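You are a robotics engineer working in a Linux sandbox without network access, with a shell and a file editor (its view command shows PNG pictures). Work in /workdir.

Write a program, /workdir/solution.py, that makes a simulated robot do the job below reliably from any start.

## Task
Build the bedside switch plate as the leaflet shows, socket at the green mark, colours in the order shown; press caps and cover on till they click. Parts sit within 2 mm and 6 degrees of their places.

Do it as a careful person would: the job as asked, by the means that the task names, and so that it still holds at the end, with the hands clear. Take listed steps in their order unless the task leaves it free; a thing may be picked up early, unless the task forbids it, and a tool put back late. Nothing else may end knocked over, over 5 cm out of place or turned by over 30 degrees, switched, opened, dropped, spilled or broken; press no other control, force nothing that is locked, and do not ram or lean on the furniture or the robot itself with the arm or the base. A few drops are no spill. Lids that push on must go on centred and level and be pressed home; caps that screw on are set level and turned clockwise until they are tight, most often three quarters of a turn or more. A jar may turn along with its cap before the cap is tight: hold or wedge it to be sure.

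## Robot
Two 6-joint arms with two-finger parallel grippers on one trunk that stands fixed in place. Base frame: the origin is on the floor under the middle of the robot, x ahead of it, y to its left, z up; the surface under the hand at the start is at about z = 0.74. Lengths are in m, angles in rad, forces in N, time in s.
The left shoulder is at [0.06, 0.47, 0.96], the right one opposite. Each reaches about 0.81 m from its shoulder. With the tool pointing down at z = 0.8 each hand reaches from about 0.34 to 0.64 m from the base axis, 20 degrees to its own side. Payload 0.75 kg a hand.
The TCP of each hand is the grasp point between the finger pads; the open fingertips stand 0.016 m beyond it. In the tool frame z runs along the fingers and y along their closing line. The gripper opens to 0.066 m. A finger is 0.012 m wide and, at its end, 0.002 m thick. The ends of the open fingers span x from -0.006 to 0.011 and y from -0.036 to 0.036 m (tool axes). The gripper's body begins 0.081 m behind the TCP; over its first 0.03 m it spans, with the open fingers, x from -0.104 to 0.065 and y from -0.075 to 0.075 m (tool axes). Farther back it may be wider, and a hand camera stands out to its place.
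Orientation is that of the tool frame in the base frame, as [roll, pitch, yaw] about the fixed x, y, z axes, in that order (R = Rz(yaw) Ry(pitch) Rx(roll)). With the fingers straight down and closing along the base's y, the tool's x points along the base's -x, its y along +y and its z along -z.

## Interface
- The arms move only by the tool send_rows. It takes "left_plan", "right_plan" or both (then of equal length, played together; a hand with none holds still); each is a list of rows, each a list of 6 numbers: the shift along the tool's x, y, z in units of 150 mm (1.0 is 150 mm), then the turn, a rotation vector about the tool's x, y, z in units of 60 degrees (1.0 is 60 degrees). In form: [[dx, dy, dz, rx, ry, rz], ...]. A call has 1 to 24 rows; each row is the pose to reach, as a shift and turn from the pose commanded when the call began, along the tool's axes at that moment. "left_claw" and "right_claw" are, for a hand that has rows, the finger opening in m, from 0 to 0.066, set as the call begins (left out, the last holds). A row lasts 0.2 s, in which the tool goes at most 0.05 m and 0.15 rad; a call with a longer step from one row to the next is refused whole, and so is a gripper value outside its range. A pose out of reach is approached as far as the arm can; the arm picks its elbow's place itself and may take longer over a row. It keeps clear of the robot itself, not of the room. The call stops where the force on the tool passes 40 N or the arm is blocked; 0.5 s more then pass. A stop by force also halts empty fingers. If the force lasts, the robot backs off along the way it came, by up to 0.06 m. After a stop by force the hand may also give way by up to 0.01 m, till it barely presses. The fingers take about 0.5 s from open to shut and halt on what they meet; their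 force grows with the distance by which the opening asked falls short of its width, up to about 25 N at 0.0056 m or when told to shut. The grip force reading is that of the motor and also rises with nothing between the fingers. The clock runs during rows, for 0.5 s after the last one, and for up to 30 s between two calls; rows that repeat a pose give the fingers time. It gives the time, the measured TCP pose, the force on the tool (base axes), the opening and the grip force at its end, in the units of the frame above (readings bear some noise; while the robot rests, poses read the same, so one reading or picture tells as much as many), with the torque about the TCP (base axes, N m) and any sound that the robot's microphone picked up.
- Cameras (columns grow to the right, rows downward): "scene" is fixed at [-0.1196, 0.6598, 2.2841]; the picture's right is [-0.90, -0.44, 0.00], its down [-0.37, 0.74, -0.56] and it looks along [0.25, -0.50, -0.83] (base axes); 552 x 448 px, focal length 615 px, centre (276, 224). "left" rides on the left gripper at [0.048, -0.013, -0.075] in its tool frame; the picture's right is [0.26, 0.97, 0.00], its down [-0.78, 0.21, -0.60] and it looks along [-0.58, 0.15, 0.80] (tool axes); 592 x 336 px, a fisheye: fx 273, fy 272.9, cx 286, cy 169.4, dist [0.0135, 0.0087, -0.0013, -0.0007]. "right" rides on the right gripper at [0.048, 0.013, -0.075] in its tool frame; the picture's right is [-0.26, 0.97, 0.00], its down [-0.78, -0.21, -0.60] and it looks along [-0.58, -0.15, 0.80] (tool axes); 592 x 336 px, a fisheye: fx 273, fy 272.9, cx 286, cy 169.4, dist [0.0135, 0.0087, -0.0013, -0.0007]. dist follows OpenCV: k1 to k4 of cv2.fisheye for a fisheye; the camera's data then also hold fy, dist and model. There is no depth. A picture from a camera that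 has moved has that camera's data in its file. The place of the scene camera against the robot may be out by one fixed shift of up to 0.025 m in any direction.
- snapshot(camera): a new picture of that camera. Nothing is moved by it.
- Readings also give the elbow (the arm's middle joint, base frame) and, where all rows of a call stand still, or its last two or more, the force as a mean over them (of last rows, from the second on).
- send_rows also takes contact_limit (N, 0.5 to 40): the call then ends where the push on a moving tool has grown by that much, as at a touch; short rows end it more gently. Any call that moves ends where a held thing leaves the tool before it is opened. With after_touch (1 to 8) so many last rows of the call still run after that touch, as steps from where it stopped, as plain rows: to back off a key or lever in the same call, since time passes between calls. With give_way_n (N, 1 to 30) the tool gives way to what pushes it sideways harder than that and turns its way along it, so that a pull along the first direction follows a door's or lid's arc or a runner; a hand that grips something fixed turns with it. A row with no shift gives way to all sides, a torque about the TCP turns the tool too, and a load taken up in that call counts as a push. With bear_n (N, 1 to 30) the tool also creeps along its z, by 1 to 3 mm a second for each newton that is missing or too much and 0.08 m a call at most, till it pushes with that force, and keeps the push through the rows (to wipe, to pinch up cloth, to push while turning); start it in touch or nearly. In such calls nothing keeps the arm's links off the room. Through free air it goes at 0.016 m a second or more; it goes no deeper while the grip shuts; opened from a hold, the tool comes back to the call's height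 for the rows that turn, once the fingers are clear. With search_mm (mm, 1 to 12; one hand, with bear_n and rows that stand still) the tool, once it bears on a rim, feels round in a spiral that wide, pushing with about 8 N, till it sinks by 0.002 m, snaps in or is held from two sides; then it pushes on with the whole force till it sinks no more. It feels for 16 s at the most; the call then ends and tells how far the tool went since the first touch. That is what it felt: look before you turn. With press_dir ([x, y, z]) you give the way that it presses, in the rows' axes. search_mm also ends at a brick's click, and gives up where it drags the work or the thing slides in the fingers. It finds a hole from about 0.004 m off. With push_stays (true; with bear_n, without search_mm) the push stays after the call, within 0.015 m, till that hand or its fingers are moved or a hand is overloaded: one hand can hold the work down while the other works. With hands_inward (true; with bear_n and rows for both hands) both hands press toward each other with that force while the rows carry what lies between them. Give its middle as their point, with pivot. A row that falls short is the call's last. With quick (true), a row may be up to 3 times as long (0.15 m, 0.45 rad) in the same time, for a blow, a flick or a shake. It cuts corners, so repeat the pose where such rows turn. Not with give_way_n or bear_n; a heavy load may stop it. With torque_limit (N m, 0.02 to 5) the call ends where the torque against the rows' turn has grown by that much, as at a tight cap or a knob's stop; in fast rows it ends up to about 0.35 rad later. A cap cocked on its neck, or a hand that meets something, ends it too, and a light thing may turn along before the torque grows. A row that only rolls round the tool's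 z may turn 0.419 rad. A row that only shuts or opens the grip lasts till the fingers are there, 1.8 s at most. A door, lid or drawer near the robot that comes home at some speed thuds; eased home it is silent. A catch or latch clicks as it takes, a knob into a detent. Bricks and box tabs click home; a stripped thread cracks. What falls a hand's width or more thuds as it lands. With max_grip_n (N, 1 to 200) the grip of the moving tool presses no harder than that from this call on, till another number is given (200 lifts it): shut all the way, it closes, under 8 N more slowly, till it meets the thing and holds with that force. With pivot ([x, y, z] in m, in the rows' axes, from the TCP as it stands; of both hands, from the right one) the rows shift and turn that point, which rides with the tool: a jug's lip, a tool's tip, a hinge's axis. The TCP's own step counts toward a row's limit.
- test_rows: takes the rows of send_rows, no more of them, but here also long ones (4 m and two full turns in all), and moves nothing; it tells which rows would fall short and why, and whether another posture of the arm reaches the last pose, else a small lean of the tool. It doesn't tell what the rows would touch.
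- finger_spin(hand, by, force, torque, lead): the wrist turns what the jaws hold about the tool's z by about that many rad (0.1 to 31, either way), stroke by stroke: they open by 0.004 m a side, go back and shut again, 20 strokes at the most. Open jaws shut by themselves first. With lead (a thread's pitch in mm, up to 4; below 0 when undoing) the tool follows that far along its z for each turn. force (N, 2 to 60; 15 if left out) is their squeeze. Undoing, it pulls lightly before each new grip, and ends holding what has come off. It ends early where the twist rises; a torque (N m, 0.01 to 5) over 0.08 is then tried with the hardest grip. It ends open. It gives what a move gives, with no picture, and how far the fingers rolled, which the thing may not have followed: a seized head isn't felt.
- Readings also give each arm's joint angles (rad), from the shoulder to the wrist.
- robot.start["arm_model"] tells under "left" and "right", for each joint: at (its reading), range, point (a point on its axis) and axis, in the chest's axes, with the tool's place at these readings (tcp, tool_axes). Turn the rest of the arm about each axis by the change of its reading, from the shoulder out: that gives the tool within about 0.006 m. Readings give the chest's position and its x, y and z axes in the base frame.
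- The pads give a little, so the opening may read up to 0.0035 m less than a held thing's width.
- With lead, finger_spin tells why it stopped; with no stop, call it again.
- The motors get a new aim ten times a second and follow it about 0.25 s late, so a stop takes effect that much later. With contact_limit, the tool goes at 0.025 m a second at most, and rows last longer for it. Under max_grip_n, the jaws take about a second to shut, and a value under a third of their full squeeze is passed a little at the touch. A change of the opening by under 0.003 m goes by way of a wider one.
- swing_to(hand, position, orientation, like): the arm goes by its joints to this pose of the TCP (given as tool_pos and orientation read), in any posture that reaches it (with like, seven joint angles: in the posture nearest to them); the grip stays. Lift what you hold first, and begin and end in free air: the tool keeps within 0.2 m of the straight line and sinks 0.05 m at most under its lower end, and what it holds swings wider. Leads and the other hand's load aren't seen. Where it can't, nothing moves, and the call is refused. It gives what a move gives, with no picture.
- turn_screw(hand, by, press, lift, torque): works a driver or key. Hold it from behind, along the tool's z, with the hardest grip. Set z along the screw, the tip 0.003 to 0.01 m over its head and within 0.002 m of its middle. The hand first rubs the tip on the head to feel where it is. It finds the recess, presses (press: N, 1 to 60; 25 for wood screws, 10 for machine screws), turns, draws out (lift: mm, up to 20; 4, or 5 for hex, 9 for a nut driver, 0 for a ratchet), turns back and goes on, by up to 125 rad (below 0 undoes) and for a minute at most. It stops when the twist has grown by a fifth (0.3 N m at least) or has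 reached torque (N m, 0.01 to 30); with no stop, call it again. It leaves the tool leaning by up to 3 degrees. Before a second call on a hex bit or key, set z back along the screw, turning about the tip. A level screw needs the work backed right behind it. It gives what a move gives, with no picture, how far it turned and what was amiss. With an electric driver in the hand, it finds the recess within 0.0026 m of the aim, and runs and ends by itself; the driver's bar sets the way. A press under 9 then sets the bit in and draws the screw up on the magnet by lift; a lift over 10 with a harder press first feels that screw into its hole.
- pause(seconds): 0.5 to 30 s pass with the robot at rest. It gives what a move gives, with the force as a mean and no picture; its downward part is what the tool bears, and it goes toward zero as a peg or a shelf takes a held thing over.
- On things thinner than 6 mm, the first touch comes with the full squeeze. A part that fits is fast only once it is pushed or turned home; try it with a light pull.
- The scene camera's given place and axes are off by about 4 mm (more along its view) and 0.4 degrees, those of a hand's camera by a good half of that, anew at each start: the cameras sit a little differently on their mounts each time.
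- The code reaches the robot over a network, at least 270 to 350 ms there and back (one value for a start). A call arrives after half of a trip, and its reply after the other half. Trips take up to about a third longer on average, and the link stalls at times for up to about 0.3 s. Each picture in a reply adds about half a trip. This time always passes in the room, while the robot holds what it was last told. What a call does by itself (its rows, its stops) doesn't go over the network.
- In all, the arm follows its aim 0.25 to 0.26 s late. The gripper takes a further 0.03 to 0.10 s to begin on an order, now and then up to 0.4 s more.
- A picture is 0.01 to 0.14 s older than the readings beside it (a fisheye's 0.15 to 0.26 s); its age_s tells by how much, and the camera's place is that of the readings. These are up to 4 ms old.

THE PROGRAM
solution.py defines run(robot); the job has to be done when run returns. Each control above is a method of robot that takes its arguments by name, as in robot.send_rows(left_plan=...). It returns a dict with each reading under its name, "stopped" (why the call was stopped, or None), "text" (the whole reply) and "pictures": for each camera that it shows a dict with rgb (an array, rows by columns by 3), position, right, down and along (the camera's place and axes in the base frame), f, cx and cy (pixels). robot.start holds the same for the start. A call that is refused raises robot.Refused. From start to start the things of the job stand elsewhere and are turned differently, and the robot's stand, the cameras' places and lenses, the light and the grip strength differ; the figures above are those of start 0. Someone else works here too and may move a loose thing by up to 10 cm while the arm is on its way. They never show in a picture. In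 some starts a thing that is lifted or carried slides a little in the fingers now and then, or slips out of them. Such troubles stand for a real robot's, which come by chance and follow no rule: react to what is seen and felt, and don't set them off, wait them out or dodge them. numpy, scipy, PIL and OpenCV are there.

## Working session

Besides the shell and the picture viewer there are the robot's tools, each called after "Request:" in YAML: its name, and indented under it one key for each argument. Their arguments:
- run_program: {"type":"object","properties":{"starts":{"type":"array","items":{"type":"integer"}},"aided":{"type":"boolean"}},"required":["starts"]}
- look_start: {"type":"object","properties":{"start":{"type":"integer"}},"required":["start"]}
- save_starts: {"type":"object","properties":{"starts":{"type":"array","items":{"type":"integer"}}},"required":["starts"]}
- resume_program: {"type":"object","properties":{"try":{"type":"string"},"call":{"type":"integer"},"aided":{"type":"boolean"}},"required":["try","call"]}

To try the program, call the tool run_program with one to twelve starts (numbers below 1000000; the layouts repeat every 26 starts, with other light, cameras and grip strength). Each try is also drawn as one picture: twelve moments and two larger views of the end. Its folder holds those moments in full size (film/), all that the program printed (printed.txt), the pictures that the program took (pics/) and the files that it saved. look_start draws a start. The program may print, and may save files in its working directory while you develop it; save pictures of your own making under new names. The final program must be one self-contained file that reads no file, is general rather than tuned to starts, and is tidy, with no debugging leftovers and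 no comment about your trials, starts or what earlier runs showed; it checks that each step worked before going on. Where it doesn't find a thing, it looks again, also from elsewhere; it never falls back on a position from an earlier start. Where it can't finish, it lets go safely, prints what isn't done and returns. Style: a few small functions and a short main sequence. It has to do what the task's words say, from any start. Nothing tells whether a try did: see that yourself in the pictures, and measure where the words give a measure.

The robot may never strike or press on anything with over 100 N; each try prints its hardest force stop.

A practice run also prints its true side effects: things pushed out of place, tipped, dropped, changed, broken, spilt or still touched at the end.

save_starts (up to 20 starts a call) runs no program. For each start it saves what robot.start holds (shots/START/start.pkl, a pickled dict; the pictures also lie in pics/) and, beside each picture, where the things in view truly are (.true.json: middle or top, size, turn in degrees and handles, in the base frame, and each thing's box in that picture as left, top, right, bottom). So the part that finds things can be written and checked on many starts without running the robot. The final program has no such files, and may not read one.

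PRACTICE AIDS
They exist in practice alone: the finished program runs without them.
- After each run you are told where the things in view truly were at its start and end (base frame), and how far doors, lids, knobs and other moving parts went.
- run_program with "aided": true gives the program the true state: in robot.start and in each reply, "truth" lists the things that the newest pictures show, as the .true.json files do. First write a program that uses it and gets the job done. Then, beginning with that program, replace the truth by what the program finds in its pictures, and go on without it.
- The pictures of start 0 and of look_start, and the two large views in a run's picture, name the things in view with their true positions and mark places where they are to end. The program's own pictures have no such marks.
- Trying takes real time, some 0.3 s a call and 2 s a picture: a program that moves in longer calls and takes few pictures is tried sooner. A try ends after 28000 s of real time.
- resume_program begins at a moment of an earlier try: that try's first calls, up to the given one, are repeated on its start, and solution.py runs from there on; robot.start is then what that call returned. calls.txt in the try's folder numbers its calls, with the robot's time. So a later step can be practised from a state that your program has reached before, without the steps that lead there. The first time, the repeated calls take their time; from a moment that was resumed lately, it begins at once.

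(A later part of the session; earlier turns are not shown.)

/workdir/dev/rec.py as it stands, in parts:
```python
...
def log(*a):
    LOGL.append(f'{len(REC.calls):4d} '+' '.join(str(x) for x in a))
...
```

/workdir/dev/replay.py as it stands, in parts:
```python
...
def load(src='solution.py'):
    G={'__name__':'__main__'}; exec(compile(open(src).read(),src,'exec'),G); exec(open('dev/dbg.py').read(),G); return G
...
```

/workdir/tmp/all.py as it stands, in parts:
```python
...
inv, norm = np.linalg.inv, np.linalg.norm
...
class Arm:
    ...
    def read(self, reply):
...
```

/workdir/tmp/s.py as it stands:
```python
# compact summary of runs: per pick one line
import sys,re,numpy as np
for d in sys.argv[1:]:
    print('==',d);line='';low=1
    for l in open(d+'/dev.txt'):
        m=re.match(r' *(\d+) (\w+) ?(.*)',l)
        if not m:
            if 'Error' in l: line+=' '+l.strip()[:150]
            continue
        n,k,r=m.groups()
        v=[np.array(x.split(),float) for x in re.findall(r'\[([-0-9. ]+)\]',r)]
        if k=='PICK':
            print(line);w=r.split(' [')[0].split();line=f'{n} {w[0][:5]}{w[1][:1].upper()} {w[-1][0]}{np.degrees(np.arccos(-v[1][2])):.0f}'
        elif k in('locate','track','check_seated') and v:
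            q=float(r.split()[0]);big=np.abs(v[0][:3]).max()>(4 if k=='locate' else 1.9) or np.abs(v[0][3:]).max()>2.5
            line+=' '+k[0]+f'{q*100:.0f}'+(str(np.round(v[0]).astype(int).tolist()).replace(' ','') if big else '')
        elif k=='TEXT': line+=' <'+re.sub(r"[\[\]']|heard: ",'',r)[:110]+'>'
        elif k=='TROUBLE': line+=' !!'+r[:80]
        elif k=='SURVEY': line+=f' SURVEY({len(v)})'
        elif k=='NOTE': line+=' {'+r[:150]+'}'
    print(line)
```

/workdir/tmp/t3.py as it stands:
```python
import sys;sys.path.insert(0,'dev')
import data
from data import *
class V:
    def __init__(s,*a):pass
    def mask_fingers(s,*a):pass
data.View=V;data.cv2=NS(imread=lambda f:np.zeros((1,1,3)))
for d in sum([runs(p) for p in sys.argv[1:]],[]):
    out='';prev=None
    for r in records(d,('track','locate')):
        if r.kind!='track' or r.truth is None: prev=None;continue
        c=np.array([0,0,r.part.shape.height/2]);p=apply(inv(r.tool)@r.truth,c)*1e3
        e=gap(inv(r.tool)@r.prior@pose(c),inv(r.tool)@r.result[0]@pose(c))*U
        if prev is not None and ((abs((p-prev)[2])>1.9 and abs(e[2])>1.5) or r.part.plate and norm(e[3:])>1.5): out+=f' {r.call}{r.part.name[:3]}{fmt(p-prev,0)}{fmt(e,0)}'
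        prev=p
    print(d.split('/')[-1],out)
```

Request:
run_program:
  starts: [61,78,79,80,82,83,84,85,86,87]
  aided: true

```text
start 61: the program ran to its end; ended at 1586 s after 900 calls; force stops 0; side effects: none; picture: runs/021_start61/film.png
truly, at the start (base frame, m): grid frame middle [0.302, -0.027, 0.754], turned -83.0 degrees; wide socket module middle [0.627, -0.011, 0.757], turned -116.0 degrees; pilot lamp module middle [0.547, -0.009, 0.757], turned -83.0 degrees; switch module middle [0.424, -0.003, 0.757], turned -85.0 degrees; switch module middle [0.424, 0.076, 0.757], turned -66.0 degrees; switch module middle [0.432, 0.168, 0.757], turned -121.0 degrees; switch module middle [0.311, 0.147, 0.757], turned -74.0 degrees; switch module middle [0.63, 0.14, 0.757], turned -102.0 degrees; socket face middle [0.515, -0.473, 0.746], turned -67.0 degrees; orange lens middle [0.405, -0.465, 0.746], turned -79.0 degrees; red rocker middle [0.449, -0.562, 0.746], turned -76.0 degrees; black rocker middle [0.542, -0.409, 0.746], turned -95.0 degrees; white rocker middle [0.27, -0.496, 0.746], turned -92.0 degrees; blue rocker middle [0.382, -0.529, 0.746], turned -120.0 degrees; black rocker middle [0.437, -0.361, 0.746], turned -103.0 degrees; cover plate middle [0.308, -0.321, 0.757], turned -88.0 degrees
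truly, at the end (base frame, m): grid frame middle [0.486, -0.19, 0.794], turned -90.0 degrees; pilot lamp module middle [0.486, -0.267, 0.79], turned -90.0 degrees; switch module middle [0.486, -0.245, 0.79], turned -90.0 degrees; switch module middle [0.484, -0.2, 0.805], turned -89.0 degrees; socket face middle [0.486, -0.124, 0.805], turned -90.0 degrees; orange lens middle [0.486, -0.267, 0.805], turned -90.0 degrees; red rocker middle [0.486, -0.156, 0.805], turned -90.0 degrees; black rocker middle [0.486, -0.178, 0.805], turned -91.0 degrees; white rocker middle [0.493, -0.2, 0.817], turned -89.0 degrees; blue rocker middle [0.486, -0.223, 0.805], turned -90.0 degrees; black rocker middle [0.486, -0.245, 0.805], turned -90.0 degrees; cover plate middle [0.487, -0.2, 0.816], turned -89.0 degrees; blue dispenser pump middle [0.405, 0.325, 0.811], turned -90.0 degrees; brass thumb nut middle [0.295, 0.32, 0.747], turned 90.0 degrees; frame rest middle [0.308, -0.321, 0.746], turned -88.0 degrees; black dispenser pump head middle [0.475, 0.32, 0.896], slid to -0.0 (shut 0.0, open 0.011)
truly, parts that move: blue dispenser pump head slides from 0 (shut) to 11 (open) mm: -0 at the start, -0 to -0 on the way, -0 at the end; black dispenser pump head slides from 0 (shut) to 11 (open) mm: -0 at the start, -0 to -0 on the way, -0 at the end
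Not fitted: cover plate (it does not sit in its place).

start 78: the program ran to its end; ended at 1810 s after 822 calls; force stops 1, the hardest at 40 N; side effects: none; picture: runs/021_start78/film.png
truly, at the start (base frame, m): grid frame middle [0.321, -0.034, 0.754], turned -89.0 degrees; wide socket module middle [0.576, -0.003, 0.757], turned -110.0 degrees; pilot lamp module middle [0.507, -0.001, 0.757], turned -91.0 degrees; switch module middle [0.486, 0.063, 0.757], turned -85.0 degrees; switch module middle [0.423, 0.041, 0.757], turned -85.0 degrees; switch module middle [0.435, 0.176, 0.757], turned -83.0 degrees; switch module middle [0.366, 0.131, 0.757], turned -49.0 degrees; switch module middle [0.511, 0.136, 0.757], turned -89.0 degrees; socket face middle [0.488, -0.482, 0.746], turned -101.0 degrees; orange lens middle [0.42, -0.453, 0.746], turned -91.0 degrees; red rocker middle [0.407, -0.535, 0.746], turned -84.0 degrees; black rocker middle [0.488, -0.427, 0.746], turned -97.0 degrees; white rocker middle [0.263, -0.499, 0.746], turned -116.0 degrees; blue rocker middle [0.536, -0.553, 0.746], turned -100.0 degrees; black rocker middle [0.428, -0.372, 0.746], turned -124.0 degrees; cover plate middle [0.324, -0.332, 0.757], turned -92.0 degrees
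truly, at the end (base frame, m): grid frame middle [0.486, -0.19, 0.794], turned -90.0 degrees; socket face middle [0.486, -0.123, 0.805], turned -90.0 degrees; orange lens middle [0.485, -0.267, 0.805], turned -90.0 degrees; red rocker middle [0.486, -0.156, 0.805], turned -90.0 degrees; black rocker middle [0.486, -0.178, 0.805], turned -91.0 degrees; white rocker middle [0.486, -0.2, 0.805], turned -90.0 degrees; blue rocker middle [0.485, -0.223, 0.805], turned -90.0 degrees; black rocker middle [0.485, -0.245, 0.805], turned -91.0 degrees; cover plate middle [0.486, -0.193, 0.808], turned -90.0 degrees; blue dispenser pump head middle [0.405, 0.32, 0.896], slid to -0.0 (shut 0.0, open 0.011); blue dispenser pump middle [0.405, 0.325, 0.811], turned -90.0 degrees; frame rest middle [0.324, -0.332, 0.746], turned -92.0 degrees; brass thumb nut middle [0.295, 0.32, 0.747], turned 90.0 degrees; black dispenser pump head middle [0.475, 0.32, 0.896], slid to -0.0 (shut 0.0, open 0.011); brass thumb nut middle [0.295, 0.39, 0.747], turned 90.0 degrees; black dispenser pump middle [0.475, 0.325, 0.811], turned -90.0 degrees
truly, parts that move: blue dispenser pump head slides from 0 (shut) to 11 (open) mm: -0 at the start, -0 to -0 on the way, -0 at the end; black dispenser pump head slides from 0 (shut) to 11 (open) mm: -0 at the start, -0 to -0 on the way, -0 at the end; green dispenser pump head slides from 0 (shut) to 11 (open) mm: -0 at the start, -0 to -0 on the way, -0 at the end
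Not fitted: cover plate (the right arm stopped: stopped in row 7 (right hand): the force on the tool passed its limit at 40 N (the readings are from after the stop); the commanded pose is now the measured one).

start 79: the program ran to its end; ended at 1280 s after 641 calls; force stops 0; side effects: none; picture: runs/021_start79/film.png
truly, at the start (base frame, m): grid frame middle [0.286, -0.048, 0.754], turned -90.0 degrees; wide socket module middle [0.635, 0.041, 0.757], turned -108.0 degrees; pilot lamp module middle [0.546, 0.045, 0.757], turned -122.0 degrees; switch module middle [0.423, -0.013, 0.757], turned -72.0 degrees; switch module middle [0.466, 0.081, 0.757], turned -94.0 degrees; switch module middle [0.403, 0.099, 0.757], turned -95.0 degrees; switch module middle [0.435, 0.174, 0.757], turned -99.0 degrees; switch module middle [0.508, 0.19, 0.757], turned -88.0 degrees; socket face middle [0.522, -0.464, 0.746], turned -73.0 degrees; orange lens middle [0.428, -0.46, 0.746], turned -81.0 degrees; red rocker middle [0.44, -0.552, 0.746], turned -78.0 degrees; black rocker middle [0.513, -0.404, 0.746], turned -80.0 degrees; white rocker middle [0.373, -0.519, 0.746], turned -90.0 degrees; blue rocker middle [0.546, -0.545, 0.746], turned -83.0 degrees; black rocker middle [0.437, -0.364, 0.746], turned -92.0 degrees; cover plate middle [0.315, -0.326, 0.757], turned -99.0 degrees
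truly, at the end (base frame, m): grid frame middle [0.485, -0.19, 0.794], turned -90.0 degrees; pilot lamp module middle [0.486, -0.267, 0.79], turned -90.0 degrees; switch module middle [0.485, -0.245, 0.79], turned -90.0 degrees; switch module middle [0.485, -0.223, 0.79], turned -90.0 degrees; switch module middle [0.486, -0.178, 0.79], turned -90.0 degrees; switch module middle [0.485, -0.2, 0.79], turned -90.0 degrees; socket face middle [0.486, -0.123, 0.805], turned -90.0 degrees; orange lens middle [0.486, -0.267, 0.805], turned -90.0 degrees; red rocker middle [0.486, -0.156, 0.805], turned -90.0 degrees; black rocker middle [0.485, -0.245, 0.805], turned -91.0 degrees; white rocker middle [0.485, -0.2, 0.805], turned -90.0 degrees; blue rocker middle [0.485, -0.223, 0.805], turned -90.0 degrees; black rocker middle [0.486, -0.178, 0.805], turned -90.0 degrees; cover plate middle [0.485, -0.19, 0.802], turned -90.0 degrees; blue dispenser pump head middle [0.405, 0.32, 0.896], slid to -0.0 (shut 0.0, open 0.011); blue dispenser pump middle [0.405, 0.325, 0.811], turned -90.0 degrees
truly, parts that move: blue dispenser pump head slides from 0 (shut) to 11 (open) mm: -0 at the start, -0 to -0 on the way, -0 at the end

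start 80: the program ran to its end; ended at 1293 s after 671 calls; force stops 0; side effects: none; picture: runs/021_start80/film.png
truly, at the start (base frame, m): grid frame middle [0.308, -0.065, 0.754], turned -87.0 degrees; wide socket module middle [0.509, 0.1, 0.757], turned -92.0 degrees; pilot lamp module middle [0.492, 0.039, 0.757], turned -51.0 degrees; switch module middle [0.423, -0.026, 0.757], turned -79.0 degrees; switch module middle [0.41, 0.059, 0.757], turned -82.0 degrees; switch module middle [0.41, 0.146, 0.757], turned -106.0 degrees; switch module middle [0.347, 0.146, 0.757], turned -81.0 degrees; switch module middle [0.614, 0.165, 0.757], turned -84.0 degrees; socket face middle [0.597, -0.476, 0.746], turned -110.0 degrees; orange lens middle [0.451, -0.45, 0.746], turned -65.0 degrees; red rocker middle [0.528, -0.496, 0.746], turned -85.0 degrees; black rocker middle [0.521, -0.384, 0.746], turned -104.0 degrees; white rocker middle [0.401, -0.531, 0.746], turned -118.0 degrees; blue rocker middle [0.517, -0.587, 0.746], turned -98.0 degrees; black rocker middle [0.407, -0.366, 0.746], turned -95.0 degrees; cover plate middle [0.309, -0.342, 0.757], turned -93.0 degrees
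truly, at the end (base frame, m): grid frame middle [0.486, -0.189, 0.794], turned -90.0 degrees; wide socket module middle [0.486, -0.122, 0.79], turned -90.0 degrees; pilot lamp module middle [0.486, -0.267, 0.79], turned -90.0 degrees; switch module middle [0.486, -0.2, 0.79], turned -90.0 degrees; switch module middle [0.486, -0.245, 0.79], turned -91.0 degrees; switch module middle [0.486, -0.178, 0.79], turned -90.0 degrees; switch module middle [0.486, -0.222, 0.79], turned -90.0 degrees; switch module middle [0.486, -0.156, 0.79], turned -90.0 degrees; socket face middle [0.486, -0.122, 0.805], turned -90.0 degrees; orange lens middle [0.486, -0.267, 0.805], turned -90.0 degrees; red rocker middle [0.486, -0.156, 0.805], turned -90.0 degrees; black rocker middle [0.486, -0.245, 0.805], turned -90.0 degrees; white rocker middle [0.486, -0.2, 0.805], turned -90.0 degrees; blue rocker middle [0.486, -0.222, 0.805], turned -90.0 degrees; black rocker middle [0.486, -0.178, 0.805], turned -90.0 degrees; cover plate middle [0.489, -0.191, 0.813], turned -91.0 degrees
truly, parts that move: blue dispenser pump head slides from 0 (shut) to 11 (open) mm: -0 at the start, -0 to -0 on the way, -0 at the end
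Not fitted: cover plate (it does not sit in its place).

start 82: the program ran to its end; ended at 793 s after 297 calls; force stops 0; side effects: none; picture: runs/021_start82/film.png
truly, at the start (base frame, m): grid frame middle [0.286, -0.027, 0.754], turned -92.0 degrees; wide socket module middle [0.518, 0.069, 0.757], turned -88.0 degrees; pilot lamp module middle [0.511, -0.002, 0.757], turned -89.0 degrees; switch module middle [0.432, 0.012, 0.757], turned -70.0 degrees; switch module middle [0.387, 0.068, 0.757], turned -96.0 degrees; switch module middle [0.45, 0.107, 0.757], turned -95.0 degrees; switch module middle [0.385, 0.165, 0.757], turned -54.0 degrees; switch module middle [0.625, 0.033, 0.757], turned -64.0 degrees; socket face middle [0.528, -0.485, 0.746], turned -90.0 degrees; orange lens middle [0.435, -0.437, 0.746], turned -63.0 degrees; red rocker middle [0.432, -0.489, 0.746], turned -90.0 degrees; black rocker middle [0.495, -0.376, 0.746], turned -111.0 degrees; white rocker middle [0.3, -0.489, 0.746], turned -88.0 degrees; blue rocker middle [0.446, -0.552, 0.746], turned -104.0 degrees; black rocker middle [0.433, -0.354, 0.746], turned -94.0 degrees; cover plate middle [0.318, -0.312, 0.757], turned -97.0 degrees
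truly, at the end (base frame, m): grid frame middle [0.485, -0.19, 0.794], turned -90.0 degrees; wide socket module middle [0.375, -0.016, 0.761], turned -92.0 degrees; pilot lamp module middle [0.511, -0.002, 0.757], turned -89.0 degrees; switch module middle [0.432, 0.012, 0.757], turned -70.0 degrees; switch module middle [0.517, 0.17, 0.757], turned -98.0 degrees; switch module middle [0.385, 0.165, 0.757], turned -54.0 degrees; switch module middle [0.625, 0.033, 0.757], turned -64.0 degrees; socket face middle [0.528, -0.485, 0.746], turned -90.0 degrees; orange lens middle [0.435, -0.437, 0.746], turned -63.0 degrees; red rocker middle [0.432, -0.489, 0.746], turned -90.0 degrees; black rocker middle [0.495, -0.376, 0.746], turned -111.0 degrees; white rocker middle [0.3, -0.489, 0.746], turned -88.0 degrees; blue rocker middle [0.446, -0.552, 0.746], turned -104.0 degrees; black rocker middle [0.433, -0.354, 0.746], turned -94.0 degrees; cover plate middle [0.318, -0.312, 0.757], turned -97.0 degrees; blue dispenser pump head middle [0.405, 0.32, 0.896], slid to -0.0 (shut 0.0, open 0.011)
truly, parts that move: blue dispenser pump head slides from 0 (shut) to 11 (open) mm: -0 at the start, -0 to -0 on the way, -0 at the end; green dispenser pump head slides from 0 (shut) to 11 (open) mm: -0 at the start, -0 to -0 on the way, -0 at the end
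Not fitted: socket module, switch module, switch module, switch module, switch module, switch module, lamp module, socket face, red rocker, black rocker, white rocker, blue rocker, black rocker, orange lens, cover plate (it is not where it was seen).

start 83: the program ran to its end; ended at 964 s after 517 calls; force stops 0; side effects: none; picture: runs/021_start83/film.png
truly, at the start (base frame, m): grid frame middle [0.321, -0.048, 0.754], turned -86.0 degrees; wide socket module middle [0.506, 0.094, 0.757], turned -86.0 degrees; pilot lamp module middle [0.514, -0.004, 0.757], turned -83.0 degrees; switch module middle [0.437, 0.019, 0.757], turned -100.0 degrees; switch module middle [0.435, 0.066, 0.757], turned -97.0 degrees; switch module middle [0.412, 0.143, 0.757], turned -112.0 degrees; switch module middle [0.341, 0.169, 0.757], turned -77.0 degrees; switch module middle [0.501, 0.199, 0.757], turned -77.0 degrees; socket face middle [0.603, -0.42, 0.746], turned -67.0 degrees; orange lens middle [0.417, -0.439, 0.746], turned -96.0 degrees; red rocker middle [0.434, -0.511, 0.746], turned -82.0 degrees; black rocker middle [0.491, -0.435, 0.746], turned -115.0 degrees; white rocker middle [0.311, -0.497, 0.746], turned -84.0 degrees; blue rocker middle [0.639, -0.543, 0.746], turned -82.0 degrees; black rocker middle [0.452, -0.384, 0.746], turned -96.0 degrees; cover plate middle [0.314, -0.324, 0.757], turned -85.0 degrees
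truly, at the end (base frame, m): grid frame middle [0.486, -0.19, 0.794], turned -90.0 degrees; pilot lamp module middle [0.486, -0.267, 0.79], turned -90.0 degrees; switch module middle [0.485, -0.223, 0.79], turned -90.0 degrees; switch module middle [0.486, -0.245, 0.79], turned -90.0 degrees; switch module middle [0.486, -0.201, 0.79], turned -90.0 degrees; socket face middle [0.485, -0.124, 0.805], turned -89.0 degrees; orange lens middle [0.486, -0.267, 0.805], turned -90.0 degrees; red rocker middle [0.485, -0.157, 0.805], turned -91.0 degrees; black rocker middle [0.486, -0.245, 0.805], turned -90.0 degrees; white rocker middle [0.486, -0.201, 0.805], turned -91.0 degrees; blue rocker middle [0.485, -0.223, 0.805], turned -90.0 degrees; black rocker middle [0.485, -0.179, 0.805], turned -90.0 degrees; cover plate middle [0.485, -0.19, 0.802], turned -90.0 degrees; blue dispenser pump head middle [0.405, 0.32, 0.896], slid to -0.0 (shut 0.0, open 0.011); blue dispenser pump middle [0.405, 0.325, 0.811], turned -90.0 degrees; frame rest middle [0.314, -0.324, 0.746], turned -85.0 degrees
truly, parts that move: blue dispenser pump head slides from 0 (shut) to 11 (open) mm: -0 at the start, -0 to -0 on the way, -0 at the end

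start 84: the program ran to its end; ended at 995 s after 516 calls; force stops 0; side effects: none; picture: runs/021_start84/film.png
truly, at the start (base frame, m): grid frame middle [0.306, -0.027, 0.754], turned -96.0 degrees; wide socket module middle [0.575, 0.078, 0.757], turned -75.0 degrees; pilot lamp module middle [0.515, -0.003, 0.757], turned -84.0 degrees; switch module middle [0.432, 0.023, 0.757], turned -102.0 degrees; switch module middle [0.411, 0.082, 0.757], turned -124.0 degrees; switch module middle [0.502, 0.097, 0.757], turned -74.0 degrees; switch module middle [0.393, 0.168, 0.757], turned -76.0 degrees; switch module middle [0.471, 0.175, 0.757], turned -117.0 degrees; socket face middle [0.499, -0.485, 0.746], turned -88.0 degrees; orange lens middle [0.457, -0.435, 0.746], turned -95.0 degrees; red rocker middle [0.428, -0.56, 0.746], turned -104.0 degrees; black rocker middle [0.5, -0.393, 0.746], turned -90.0 degrees; white rocker middle [0.396, -0.495, 0.746], turned -85.0 degrees; blue rocker middle [0.638, -0.476, 0.746], turned -107.0 degrees; black rocker middle [0.425, -0.39, 0.746], turned -94.0 degrees; cover plate middle [0.323, -0.345, 0.757], turned -91.0 degrees
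truly, at the end (base frame, m): grid frame middle [0.485, -0.19, 0.794], turned -90.0 degrees; pilot lamp module middle [0.485, -0.267, 0.79], turned -90.0 degrees; switch module middle [0.485, -0.245, 0.79], turned -90.0 degrees; socket face middle [0.485, -0.123, 0.805], turned -90.0 degrees; orange lens middle [0.485, -0.267, 0.805], turned -90.0 degrees; red rocker middle [0.485, -0.156, 0.805], turned -90.0 degrees; black rocker middle [0.485, -0.178, 0.805], turned -90.0 degrees; white rocker middle [0.485, -0.2, 0.805], turned -90.0 degrees; blue rocker middle [0.485, -0.223, 0.805], turned -90.0 degrees; black rocker middle [0.485, -0.245, 0.805], turned -90.0 degrees; cover plate middle [0.485, -0.19, 0.802], turned -90.0 degrees; blue dispenser pump head middle [0.405, 0.32, 0.896], slid to -0.0 (shut 0.0, open 0.011); blue dispenser pump middle [0.405, 0.325, 0.811], turned -90.0 degrees; brass thumb nut middle [0.295, 0.32, 0.747], turned 90.0 degrees; frame rest middle [0.323, -0.345, 0.746], turned -91.0 degrees; black dispenser pump head middle [0.475, 0.32, 0.896], slid to -0.0 (shut 0.0, open 0.011)
truly, parts that move: blue dispenser pump head slides from 0 (shut) to 11 (open) mm: -0 at the start, -0 to -0 on the way, -0 at the end; black dispenser pump head slides from 0 (shut) to 11 (open) mm: -0 at the start, -0 to -0 on the way, -0 at the end

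start 85: the program ran to its end; ended at 981 s after 517 calls; force stops 0; side effects: none; picture: runs/021_start85/film.png
truly, at the start (base frame, m): grid frame middle [0.288, -0.025, 0.754], turned -90.0 degrees; wide socket module middle [0.575, 0.059, 0.757], turned -102.0 degrees; pilot lamp module middle [0.514, -0.018, 0.757], turned -76.0 degrees; switch module middle [0.395, 0.007, 0.757], turned -117.0 degrees; switch module middle [0.474, 0.07, 0.757], turned -124.0 degrees; switch module middle [0.449, 0.154, 0.757], turned -92.0 degrees; switch module middle [0.368, 0.137, 0.757], turned -108.0 degrees; switch module middle [0.611, 0.125, 0.757], turned -103.0 degrees; socket face middle [0.521, -0.452, 0.746], turned -104.0 degrees; orange lens middle [0.45, -0.449, 0.746], turned -116.0 degrees; red rocker middle [0.447, -0.535, 0.746], turned -109.0 degrees; black rocker middle [0.564, -0.381, 0.746], turned -79.0 degrees; white rocker middle [0.35, -0.509, 0.746], turned -114.0 degrees; blue rocker middle [0.609, -0.497, 0.746], turned -121.0 degrees; black rocker middle [0.446, -0.384, 0.746], turned -77.0 degrees; cover plate middle [0.302, -0.346, 0.757], turned -93.0 degrees
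truly, at the end (base frame, m): grid frame middle [0.485, -0.19, 0.794], turned -90.0 degrees; wide socket module middle [0.486, -0.123, 0.79], turned -90.0 degrees; pilot lamp module middle [0.486, -0.268, 0.79], turned -90.0 degrees; switch module middle [0.486, -0.179, 0.79], turned -90.0 degrees; switch module middle [0.485, -0.201, 0.79], turned -90.0 degrees; switch module middle [0.486, -0.246, 0.79], turned -90.0 degrees; switch module middle [0.486, -0.223, 0.79], turned -90.0 degrees; switch module middle [0.486, -0.156, 0.79], turned -90.0 degrees; socket face middle [0.486, -0.123, 0.805], turned -90.0 degrees; orange lens middle [0.486, -0.268, 0.805], turned -90.0 degrees; red rocker middle [0.486, -0.156, 0.805], turned -90.0 degrees; black rocker middle [0.486, -0.179, 0.805], turned -90.0 degrees; white rocker middle [0.485, -0.201, 0.805], turned -90.0 degrees; blue rocker middle [0.486, -0.223, 0.805], turned -90.0 degrees; black rocker middle [0.486, -0.246, 0.805], turned -90.0 degrees; cover plate middle [0.485, -0.19, 0.802], turned -90.0 degrees

start 86: the program ran to its end; ended at 1643 s after 745 calls; force stops 0; side effects: none; picture: runs/021_start86/film.png
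truly, at the start (base frame, m): grid frame middle [0.282, -0.054, 0.754], turned -91.0 degrees; wide socket module middle [0.496, 0.081, 0.757], turned -93.0 degrees; pilot lamp module middle [0.519, 0.001, 0.757], turned -87.0 degrees; switch module middle [0.44, -0.014, 0.757], turned -114.0 degrees; switch module middle [0.431, 0.057, 0.757], turned -101.0 degrees; switch module middle [0.433, 0.114, 0.757], turned -96.0 degrees; switch module middle [0.352, 0.138, 0.757], turned -62.0 degrees; switch module middle [0.611, 0.118, 0.757], turned -71.0 degrees; socket face middle [0.611, -0.435, 0.746], turned -75.0 degrees; orange lens middle [0.525, -0.498, 0.746], turned -82.0 degrees; red rocker middle [0.386, -0.547, 0.746], turned -103.0 degrees; black rocker middle [0.51, -0.438, 0.746], turned -64.0 degrees; white rocker middle [0.44, -0.482, 0.746], turned -108.0 degrees; blue rocker middle [0.569, -0.56, 0.746], turned -121.0 degrees; black rocker middle [0.503, -0.369, 0.746], turned -74.0 degrees; cover plate middle [0.319, -0.314, 0.757], turned -94.0 degrees
truly, at the end (base frame, m): pilot lamp module middle [0.484, -0.267, 0.79], turned -90.0 degrees; switch module middle [0.484, -0.245, 0.79], turned -90.0 degrees; socket face middle [0.485, -0.122, 0.805], turned -89.0 degrees; orange lens middle [0.484, -0.267, 0.805], turned -90.0 degrees; red rocker middle [0.485, -0.156, 0.805], turned -90.0 degrees; black rocker middle [0.484, -0.245, 0.805], turned -90.0 degrees; white rocker middle [0.485, -0.2, 0.805], turned -90.0 degrees; blue rocker middle [0.485, -0.222, 0.805], turned -90.0 degrees; black rocker middle [0.485, -0.178, 0.805], turned -90.0 degrees; cover plate middle [0.484, -0.191, 0.808], turned -90.0 degrees; blue dispenser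 pump head middle [0.405, 0.32, 0.896], slid to -0.0 (shut 0.0, open 0.011); blue dispenser pump middle [0.405, 0.325, 0.811], turned -90.0 degrees; brass thumb nut middle [0.295, 0.32, 0.747], turned 90.0 degrees; frame rest middle [0.319, -0.314, 0.746], turned -94.0 degrees; brass thumb nut middle [0.295, 0.39, 0.747], turned 90.0 degrees; black dispenser pump head middle [0.475, 0.32, 0.896], slid to -0.0 (shut 0.0, open 0.011)
truly, parts that move: blue dispenser pump head slides from 0 (shut) to 11 (open) mm: -0 at the start, -0 to -0 on the way, -0 at the end; black dispenser pump head slides from 0 (shut) to 11 (open) mm: -0 at the start, -0 to -0 on the way, -0 at the end
Not fitted: cover plate (no hand reaches it).

start 87: the program ran to its end; ended at 2157 s after 794 calls; force stops 0; side effects: none; picture: runs/021_start87/film.png
truly, at the start (base frame, m): grid frame middle [0.302, -0.027, 0.754], turned -83.0 degrees; wide socket module middle [0.627, -0.011, 0.757], turned -116.0 degrees; pilot lamp module middle [0.547, -0.009, 0.757], turned -83.0 degrees; switch module middle [0.424, -0.003, 0.757], turned -85.0 degrees; switch module middle [0.424, 0.076, 0.757], turned -66.0 degrees; switch module middle [0.432, 0.168, 0.757], turned -121.0 degrees; switch module middle [0.311, 0.147, 0.757], turned -74.0 degrees; switch module middle [0.63, 0.14, 0.757], turned -102.0 degrees; socket face middle [0.515, -0.473, 0.746], turned -67.0 degrees; orange lens middle [0.405, -0.465, 0.746], turned -79.0 degrees; red rocker middle [0.449, -0.562, 0.746], turned -76.0 degrees; black rocker middle [0.542, -0.409, 0.746], turned -95.0 degrees; white rocker middle [0.27, -0.496, 0.746], turned -92.0 degrees; blue rocker middle [0.382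, -0.529, 0.746], turned -120.0 degrees; black rocker middle [0.437, -0.361, 0.746], turned -103.0 degrees; cover plate middle [0.308, -0.321, 0.757], turned -88.0 degrees
truly, at the end (base frame, m): grid frame middle [0.485, -0.19, 0.794], turned -90.0 degrees; wide socket module middle [0.486, -0.123, 0.79], turned -90.0 degrees; pilot lamp module middle [0.547, -0.009, 0.757], turned -83.0 degrees; switch module middle [0.486, -0.178, 0.79], turned -90.0 degrees; switch module middle [0.424, 0.076, 0.757], turned -66.0 degrees; switch module middle [0.486, -0.201, 0.804], turned -90.0 degrees; switch module middle [0.486, -0.156, 0.79], turned -90.0 degrees; socket face middle [0.515, -0.473, 0.746], turned -67.0 degrees; orange lens middle [0.405, -0.465, 0.746], turned -79.0 degrees; red rocker middle [0.449, -0.562, 0.746], turned -76.0 degrees; black rocker middle [0.542, -0.409, 0.746], turned -95.0 degrees; white rocker middle [0.27, -0.496, 0.746], turned -92.0 degrees; blue rocker middle [0.382, -0.529, 0.746], turned -120.0 degrees; black rocker middle [0.437, -0.361, 0.746], turned -103.0 degrees; cover plate middle [0.308, -0.321, 0.757], turned -88.0 degrees; blue dispenser pump head middle [0.405, 0.32, 0.896], slid to -0.0 (shut 0.0, open 0.011)
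truly, parts that move: blue dispenser pump head slides from 0 (shut) to 11 (open) mm: -0 at the start, -0 to -0 on the way, -0 at the end; black dispenser pump head slides from 0 (shut) to 11 (open) mm: -0 at the start, -0 to -0 on the way, -0 at the end; green dispenser pump head slides from 0 (shut) to 11 (open) mm: -0 at the start, -0 to -0 on the way, -0 at the end
Not fitted: switch module, switch module, switch module, lamp module, socket face, red rocker, black rocker, white rocker, blue rocker, black rocker, orange lens, cover plate (it is nowhere to be seen).
```

```bash
cd /workdir; python3 tmp/s.py runs/021_start{61,78,79,80,82,86,87} | grep -E '==|!!|pop|(t[0-9]+.*){7}|p0[01][2-9]' | sed 's/it does not sit in its place/nosit/g; s/it is not where it was seen/notwhere/g; s/{recover}/R/g; s/SURVEY/S/g' | cut -c1-170 | awk '/==/{n=0} n++<9'
```

```text
== runs/021_start61
234 switcM r12 l66 l67 t74[-2,0,-1,0,-1,0] t76 t79 t72 t77 t73 t77 t72 c68
369 redR r12 l69 l74 t76 t76[-2,0,-1,0,8,0] t70 t72 t69 t72 t71 t71 t70 t71 <snap> {p111}
510 coverP r0 l82 l86 t88 t79 t82 t76 !!nosit c55[2,4,12,-14,0,-1] R S(1)
542 coverP r11 l52[4,-3,5,-4,0,0] l57 t56 t61 t63 t58 t64 t57 t62 t59 t61 t58 t59 t58 t60 t59 t59 t59 t60 t58 t60 t57 t57 t58 !!it does not go in R t68
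613 coverP r0 !!notwhere l80[26,1,0,-1,-3,1] R
618 coverP r3 l81 l81 t87 t82 t79 t75 t73[0,0,3,2,-4,0] t77 t77 t78 t85 t80 t83 t78 t84 t78 t84 t76 t84 t77 t83 t79 t85 t77 !!it does not go in R t87
689 coverP r3 l82[7,-2,0,0,0,0] l84 t88 t84 t80 t76 t76 t78 t78 t78 t77 t76 t83 t78 t83 t75 t81 t80 t86 t77 t82 t76 t83 t75 !!it does not go in R t88
760 coverP r3 l82[5,3,1,0,0,-1] l83 t87 t78 t83 t77 t79 t75 t75 t75 t80 t78 t83 t77 t85 t78 t85 t76 t82 t76 t84 t76 t85 t76 !!it does not go in R t89
== runs/021_start78
509 coverP r0 l83 l87 t89 t81 t84 t79 !!nosit c72[2,0,6,0,3,-1] R S(0) S(0) S(1) !!no hand reaches it R S(0) S(0) S(1) !!no hand reaches it R S(0) S(0) S(1) !!no hand rea
782 coverP r3 l76[-2,-4,-3,0,-1,1] l75[-2,6,1,0,1,1] !!the hand is blocked R S(0) S(1)
818 coverP r39 <stopped in row 7 (right hand): the force on the tool passed its limit at 40 N (the readings are from after the> !!the right arm stopped: stopped in row 7 
== runs/021_start79
100 sockeM r0 l72 !!notwhere l8 R S(15)
189 switcM r0 l76 l76 t70 t77[1,0,-6,-1,-3,0] t77 t75 t78 t74 t79 t77 <stopped in row 1 (right hand): the held thing left the tool; the commanded pose is now the measured
347 switcM r0 l79 l77 t70 t76[1,-1,-2,-1,0,0] t76 t75 t74 t77 t73 t75 c80
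379 switcM r12 l71 l71 t76[-2,1,0,0,-1,0] t77 t80 t78 t76 t73 t80 t79 c72
== runs/021_start80
477 coverP r0 l85 l89 t90 t88 t88 t83 !!nosit c74[2,0,7,0,3,-1] R S(1)
509 coverP r4 l54 l62 !!the hand is blocked R S(0) S(1) !!no hand reaches it R S(1)
556 coverP r21 l52[4,2,13,-10,0,0] !!notwhere l46 R S(1)
571 coverP r4 l55[3,3,10,2,-1,0] l52[1,0,-3,4,-2,1] t51[2,2,0,0,3,0] t50 t55[1,0,2,2,-3,0] t56[-1,0,3,2,0,0] t62[-3,0,2,-1,-1,0] t57 t61 t64 t62 t61 t62 t61 t64 t61 t59 t
642 coverP r0 !!notwhere l75[20,-3,1,-1,-3,0] R
647 coverP r3 l82[14,1,1,0,0,0] l82 t88 t85 t83 t81 !!nosit c47[2,3,0,0,-2,-1]
== runs/021_start82
95 sockeM r0 l55[4,1,1,0,0,0] l61 t58[-2,1,1,0,1,0] <stopped in row 9 (right hand): the held thing left the tool; the commanded pose is now the measured one> !!the right 
237 sockeM r4 l45 !!notwhere l38 R S(15)
253 sockeM r0 !!notwhere l41 R S(15)
266 sockeM r0 !!notwhere l41[-9,3,-1,0,0,178] R S(15)
279 sockeM r0 !!notwhere l41 R S(15)
292 sockeM r0 !!notwhere l41[1,-1,0,0,0,89]
== runs/021_start86
154 switcM l45 l46[9,-5,0,0,0,3] !!notwhere l28 R S(12) S(13)
182 switcM l45 l65[4,-1,4,0,0,-1] l66 !!the fingers did not close on it R
191 switcM l45 !!notwhere l62[3,5,0,0,0,-19] R
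311 switcM r0 l75 l76 t74 t76 t76 t74 t77 t74 t77 t71 c82
532 coverP r0 l86 l89 t94 t88 t88 t82 !!nosit c62[0,-1,10,3,0,0] R S(0) S(1) !!no hand reaches it R S(0) S(1)
615 coverP r5 !!notwhere l47[13,0,15,-28,-1,0] R S(0) S(1) !!no hand reaches it R S(0) S(1) !!no hand reaches it R S(0) S(1) !!no hand reaches it R S(0) S(1) !!no hand re
== runs/021_start87
191 switcM r0 l76 l81 t73 <stopped in row 14 (right hand): the held thing left the tool; the commanded pose is now the measured one> !!the right arm stopped: stopped in r
```

```bash
cd /workdir && cat > tmp/c1.py <<'EOF'
# around each check_seated of the cover: truth + moves
import sys,pickle,re
for d in sys.argv[2:]:
    st,calls=pickle.load(open(f'runs/{d}/log.pkl','rb'));D=pickle.load(open(f'runs/{d}/data.pkl','rb'));L=open(f'runs/{d}/dev.txt').read().split('\n')
    def tr(c): 
        T=calls[c-1][2]['truth'];return [(t['name'][:3],[round((a-b)*1e3) for a,b in zip(t['centre'],(.485,-.19 if t['name'][0]=='c' else -.201,.802))],t.get('tilt'),[round((a-.797)*1e3) for a in t['foot_top_z']]) for t in T if t['name'] in('cover plate','white rocker')]
    for r in [r for r in D if r['kind']=='check_seated' and r['part']==15][:int(sys.argv[1])]:
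        c=r['call'];print(d,c,'before',tr(c-7),'\n   after',tr(c),[l[5:] for l in L if l.startswith('%4d check'%c)])
        print('   ',' | '.join(re.sub(r'.*miss \[(\S+ \S+ \S+).*F (\[.*\]).*',r'\1 \2',l) for l in L if ' move r' in l and c-7<int(l[:4])<c-1))
EOF
python3 tmp/c1.py 2 021_start{78,79,80,86,83,84,85}
```

```text
021_start78 530 before [('whi', [1, 0, 3], 0, [2, 14]), ('cov', [4, -3, 23], 10, [9, 48])] 
   after [('whi', [0, 0, 3], 0, [2, 14]), ('cov', [1, -3, 6], 3, [0, 22])] ['check_seated 0.72 [2.4 -0.1 6.2 0.2 2.8 -0.6]']
    -0.4 0.2 0.8 [-7 -4 4] | 1.2 -3.0 -1.0 [13 6 -1] | -0.1 0.2 -0.1 [4 1 2] | -1.3 -2.3 -6.8 [-2 0 -7]
021_start79 635 before [('whi', [0, 0, 3], 0, [2, 14]), ('cov', [6, -2, 23], 11, [8, 49])] 
   after [('whi', [0, 1, 3], 0, [2, 14]), ('cov', [0, 0, 1], 0, [1, 11])] ['check_seated 0.62 [-1.1 -1.0 2.5 1.3 -0.4 0.0]']
    1.2 0.7 1.6 [4 1 6] | 0.9 -0.1 -1.3 [17 10 -0] | 0.1 0.1 0.1 [-3 -1 -2] | -2.1 -0.8 -5.4 [0 1 -9]
021_start80 498 before [('whi', [1, 0, 3], 0, [2, 14]), ('cov', [5, -2, 23], 11, [8, 48])] 
   after [('whi', [0, 0, 3], 0, [2, 14]), ('cov', [1, -2, 6], 3, [0, 22])] ['check_seated 0.74 [1.8 0.4 7.2 0.4 2.8 -0.9]']
    0.8 0.5 2.2 [3 1 5] | 1.6 -2.7 -1.3 [15 9 -0] | -0.2 0.2 -0.1 [6 4 2] | -1.4 -1.8 -7.9 [-0 0 -8]
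021_start80 668 before [('whi', [1, 0, 3], 0, [2, 14]), ('cov', [7, -3, 18], 10, [3, 42])] 
   after [('whi', [1, 1, 3], 0, [2, 14]), ('cov', [4, -1, 11], 10, [-1, 32])] ['check_seated 0.47 [1.7 2.9 0.1 -0.1 -2.2 -0.6]']
    2.8 -0.8 2.2 [8 2 10] | 3.3 -2.3 0.1 [15 6 0] | 0.1 -0.1 -0.2 [-6 -3 2] | -1.1 -2.0 -7.1 [-1 -1 -8]
021_start86 553 before [('whi', [0, 1, 3], 0, [2, 14]), ('cov', [4, -4, 22], 10, [9, 45])] 
   after [('whi', [0, 1, 3], 0, [2, 14]), ('cov', [-1, -1, 6], 3, [0, 22])] ['check_seated 0.62 [0.2 -1.3 10.1 3.2 0.1 -0.3]']
    -0.7 -1.5 0.6 [-2 -1 5] | 1.1 -0.1 -0.6 [10 5 -3] | -0.5 0.2 -0.1 [4 2 1] | -1.2 -1.7 -6.9 [-1 1 -7]
021_start83 511 before [('whi', [1, -1, 3], 0, [2, 14]), ('cov', [4, -3, 22], 11, [8, 46])] 
   after [('whi', [1, 0, 3], 0, [2, 14]), ('cov', [0, 0, 1], 0, [1, 11])] ['check_seated 0.64 [-0.4 -0.9 2.1 0.9 -0.1 0.2]']
    0.2 -0.1 1.7 [-2 0 6] | -1.1 0.8 -3.5 [17 9 -2] | -0.0 -0.1 0.0 [5 2 0] | -1.7 -2.5 -7.8 [0 2 -9]
021_start84 510 before [('whi', [1, 0, 3], 0, [2, 14]), ('cov', [4, -2, 23], 10, [9, 46])] 
   after [('whi', [0, 1, 3], 0, [2, 14]), ('cov', [-1, 2, 1], 0, [1, 11])] ['check_seated 0.67 [-0.6 -0.5 1.2 -0.5 1.0 0.4]']
    0.2 -0.3 1.7 [2 2 5] | 0.0 0.4 -1.7 [12 8 -2] | 0.0 0.2 0.0 [-3 -1 -0] | -1.1 -1.5 -6.8 [3 1 -7]
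021_start85 511 before [('whi', [0, 0, 3], 0, [2, 14]), ('cov', [4, -4, 22], 10, [9, 46])] 
   after [('whi', [0, 0, 3], 0, [2, 14]), ('cov', [0, 0, 1], 0, [1, 11])] ['check_seated 0.61 [0.2 -0.8 2.0 -0.2 0.0 -0.2]']
    0.7 0.2 1.2 [1 2 5] | 0.5 -0.1 -1.5 [12 8 -2] | -0.5 -0.3 -0.8 [-2 -1 0] | -1.8 -0.2 -9.5 [0 1 -7]
```

```bash
cd /workdir && cat > tmp/c2.py <<'EOF'
# slip-outs: where, and how the part came to lie
import sys,pickle,re,glob,numpy as np
for d in sorted(glob.glob('runs/'+sys.argv[1])):
    try: st,calls=pickle.load(open(f'{d}/log.pkl','rb'))
    except Exception: continue
    L=open(f'{d}/dev.txt').read().split('\n')
    for i,(n,k,r) in enumerate(calls):
        if 'left the tool' in r['text']:
            pk=[l for l in L if ' PICK ' in l and int(l[:4])<=i][-1];name=pk.split()[2]+' '+pk.split()[3];sd='right' if 'right_plan' in k else 'left'
            nx=next(c[2] for c in calls[i:] if c[0]=='snapshot');sc=[c[2] for c in calls[i:i+3] if c[0]=='snapshot']
            T=[t for s in sc for t in s['truth'] if name in t['name']]
            t=min(T,key=lambda t:np.linalg.norm(np.subtract(t['centre'],r[sd+'_tool_pos'])[:2]),default={})
            print(d[5:],i+1,'+%d'%(i+1-int(pk[:4])),name,re.findall(r'row \d+',r['text'])[0],'of',len(k[sd+'_plan']),'tool',r[sd+'_tool_pos'],'o',r[sd+'_opening'],[t.get(k) for k in('centre','yaw','tilt','foot_top_z')],'gf',calls[i-2][2].get(sd+'_grasp_force'))
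EOF
python3 tmp/c2.py '0[12]*'; python3 tmp/t3.py '0[12][1679]*' 2>&1 | grep '\[' | cut -c1-250;  python3 tmp/s.py runs/021_start79 | sed -n '4,12p' | cut -c1-400
```

```text
015_start64 558 +9 cover plate row 8 of 14 tool [0.3951, -0.2662, 0.8231] o 0.0 [[0.36, -0.32, 0.757], -92.0, 0, [0.752, 0.762]] gf 24.2
016_start62 504 +9 cover plate row 15 of 15 tool [0.4424, -0.1928, 0.8503] o 0.0 [[0.47, -0.205, 0.812], -90.0, 16, [0.791, 0.832]] gf 33.5
016_start66 70 +11 grid frame row 6 of 6 tool [0.488, -0.19, 0.8379] o 0.0 [[0.485, -0.184, 0.803], -90.0, 0, [0.801, 0.806]] gf 32.6
021_start79 216 +27 switch module row 1 of 7 tool [0.4853, -0.1829, 0.8359] o 0.0 [[0.485, -0.179, 0.79], -90.0, 0, [0.773, 0.808]] gf None
021_start82 105 +10 socket module row 9 of 12 tool [0.4241, -0.0653, 0.8566] o 0.0 [[0.375, -0.016, 0.761], -92.0, 85, [0.738, 0.785]] gf 33.4
021_start87 201 +10 switch module row 14 of 14 tool [0.4849, -0.1994, 0.8622] o 0.0 [[0.486, -0.201, 0.804], -90.0, 34, [0.777, 0.83]] gf 27.9
016_start56  165swi[0 1 3][1 0 2 0 -1 -0]
016_start58  69gri[-1 -0 8][-0 -0 7 -0 -0 -0]
016_start62  374red[-0 -0 3][0 0 2 0 3 0]
016_start66  69gri[-0 3 3][-0 0 5 -0 -0 -0]
017_start58  69gri[0 -1 10][-0 -0 8 0 1 -0]
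017_start62  321soc[1 -1 4][-0 0 3 -1 -1 -1] 489cov[0 0 -2][0 0 -1 1 3 0]
017_start64  579cov[1 -1 -0][0 -0 -1 2 3 0]
017_start66  409red[-0 0 3][-0 0 2 1 -0 0]
017_start81  96soc[8 -0 3][7 -1 3 1 1 1]
021_start61  561cov[0 0 2][1 0 2 -0 0 0] 632cov[0 -1 0][0 -0 1 1 2 0] 635cov[-0 1 -3][-1 0 -3 2 4 0] 637cov[0 -1 -2][0 -0 0 0 1 -0] 736cov[-1 -1 -1][-0 0 -1 1 1 -0]
021_start78  69gri[1 2 2][-0 0 3 0 0 -0]
021_start79  200swi[0 -1 6][0 0 6 -1 3 0] 316swi[-0 0 3][1 0 3 -0 0 -0] 358swi[1 -0 4][1 1 2 -1 0 -0] 478red[-0 1 3][-0 0 2 -1 -0 -0]
021_start80  583cov[1 -0 -3][1 1 -2 1 3 0] 585cov[1 1 -2][-1 -0 -3 2 1 -0] 588cov[-0 -1 -7][-3 0 -2 -1 1 0] 598cov[-0 0 -1][-0 0 -2 2 -1 -0] 618cov[1 1 -2][1 0 -1 2 -0 0]
021_start83  143swi[-1 1 -2][-0 0 2 -0 2 1] 313lam[1 -0 3][1 -1 2 2 1 -2]
021_start84  499cov[1 -1 3][0 -0 3 -0 0 0]
021_start87  69gri[-0 2 5][0 -0 5 0 0 -0] 106soc[-2 -1 5][0 0 5 -0 2 -0]
85 sockeM l40 l82 l79 t75 t69
100 sockeM r0 l72 !!it is not where it was seen l8 {recover} SURVEY(15)
116 sockeM r0 l66 l72 t68 t65 t69 t66 c79
137 switcM l0 l68 l76 t77 t76
152 switcM r0 l72 l76 t72 t73 t76 t76 c74
174 switcM l0 l76 l73 t63 t75
189 switcM r0 l76 l76 t70 t77[1,0,-6,-1,-3,0] t77 t75 t78 t74 t79 t77 <stopped in row 1 (right hand): the held thing left the tool; the commanded pose is now the measured one> !!the right arm stopped: stopped in row 1 (right hand): the held thing left the to {recover} SURVEY(12) SURVEY(12) SURVEY(12) SURVEY(13)
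291 switcM l0 l72 l75 t76 t75
305 switcM r0 l75 l78 t72 t71[1,0,-3,0,0,0] t74 t76 t74 t74 c79
```

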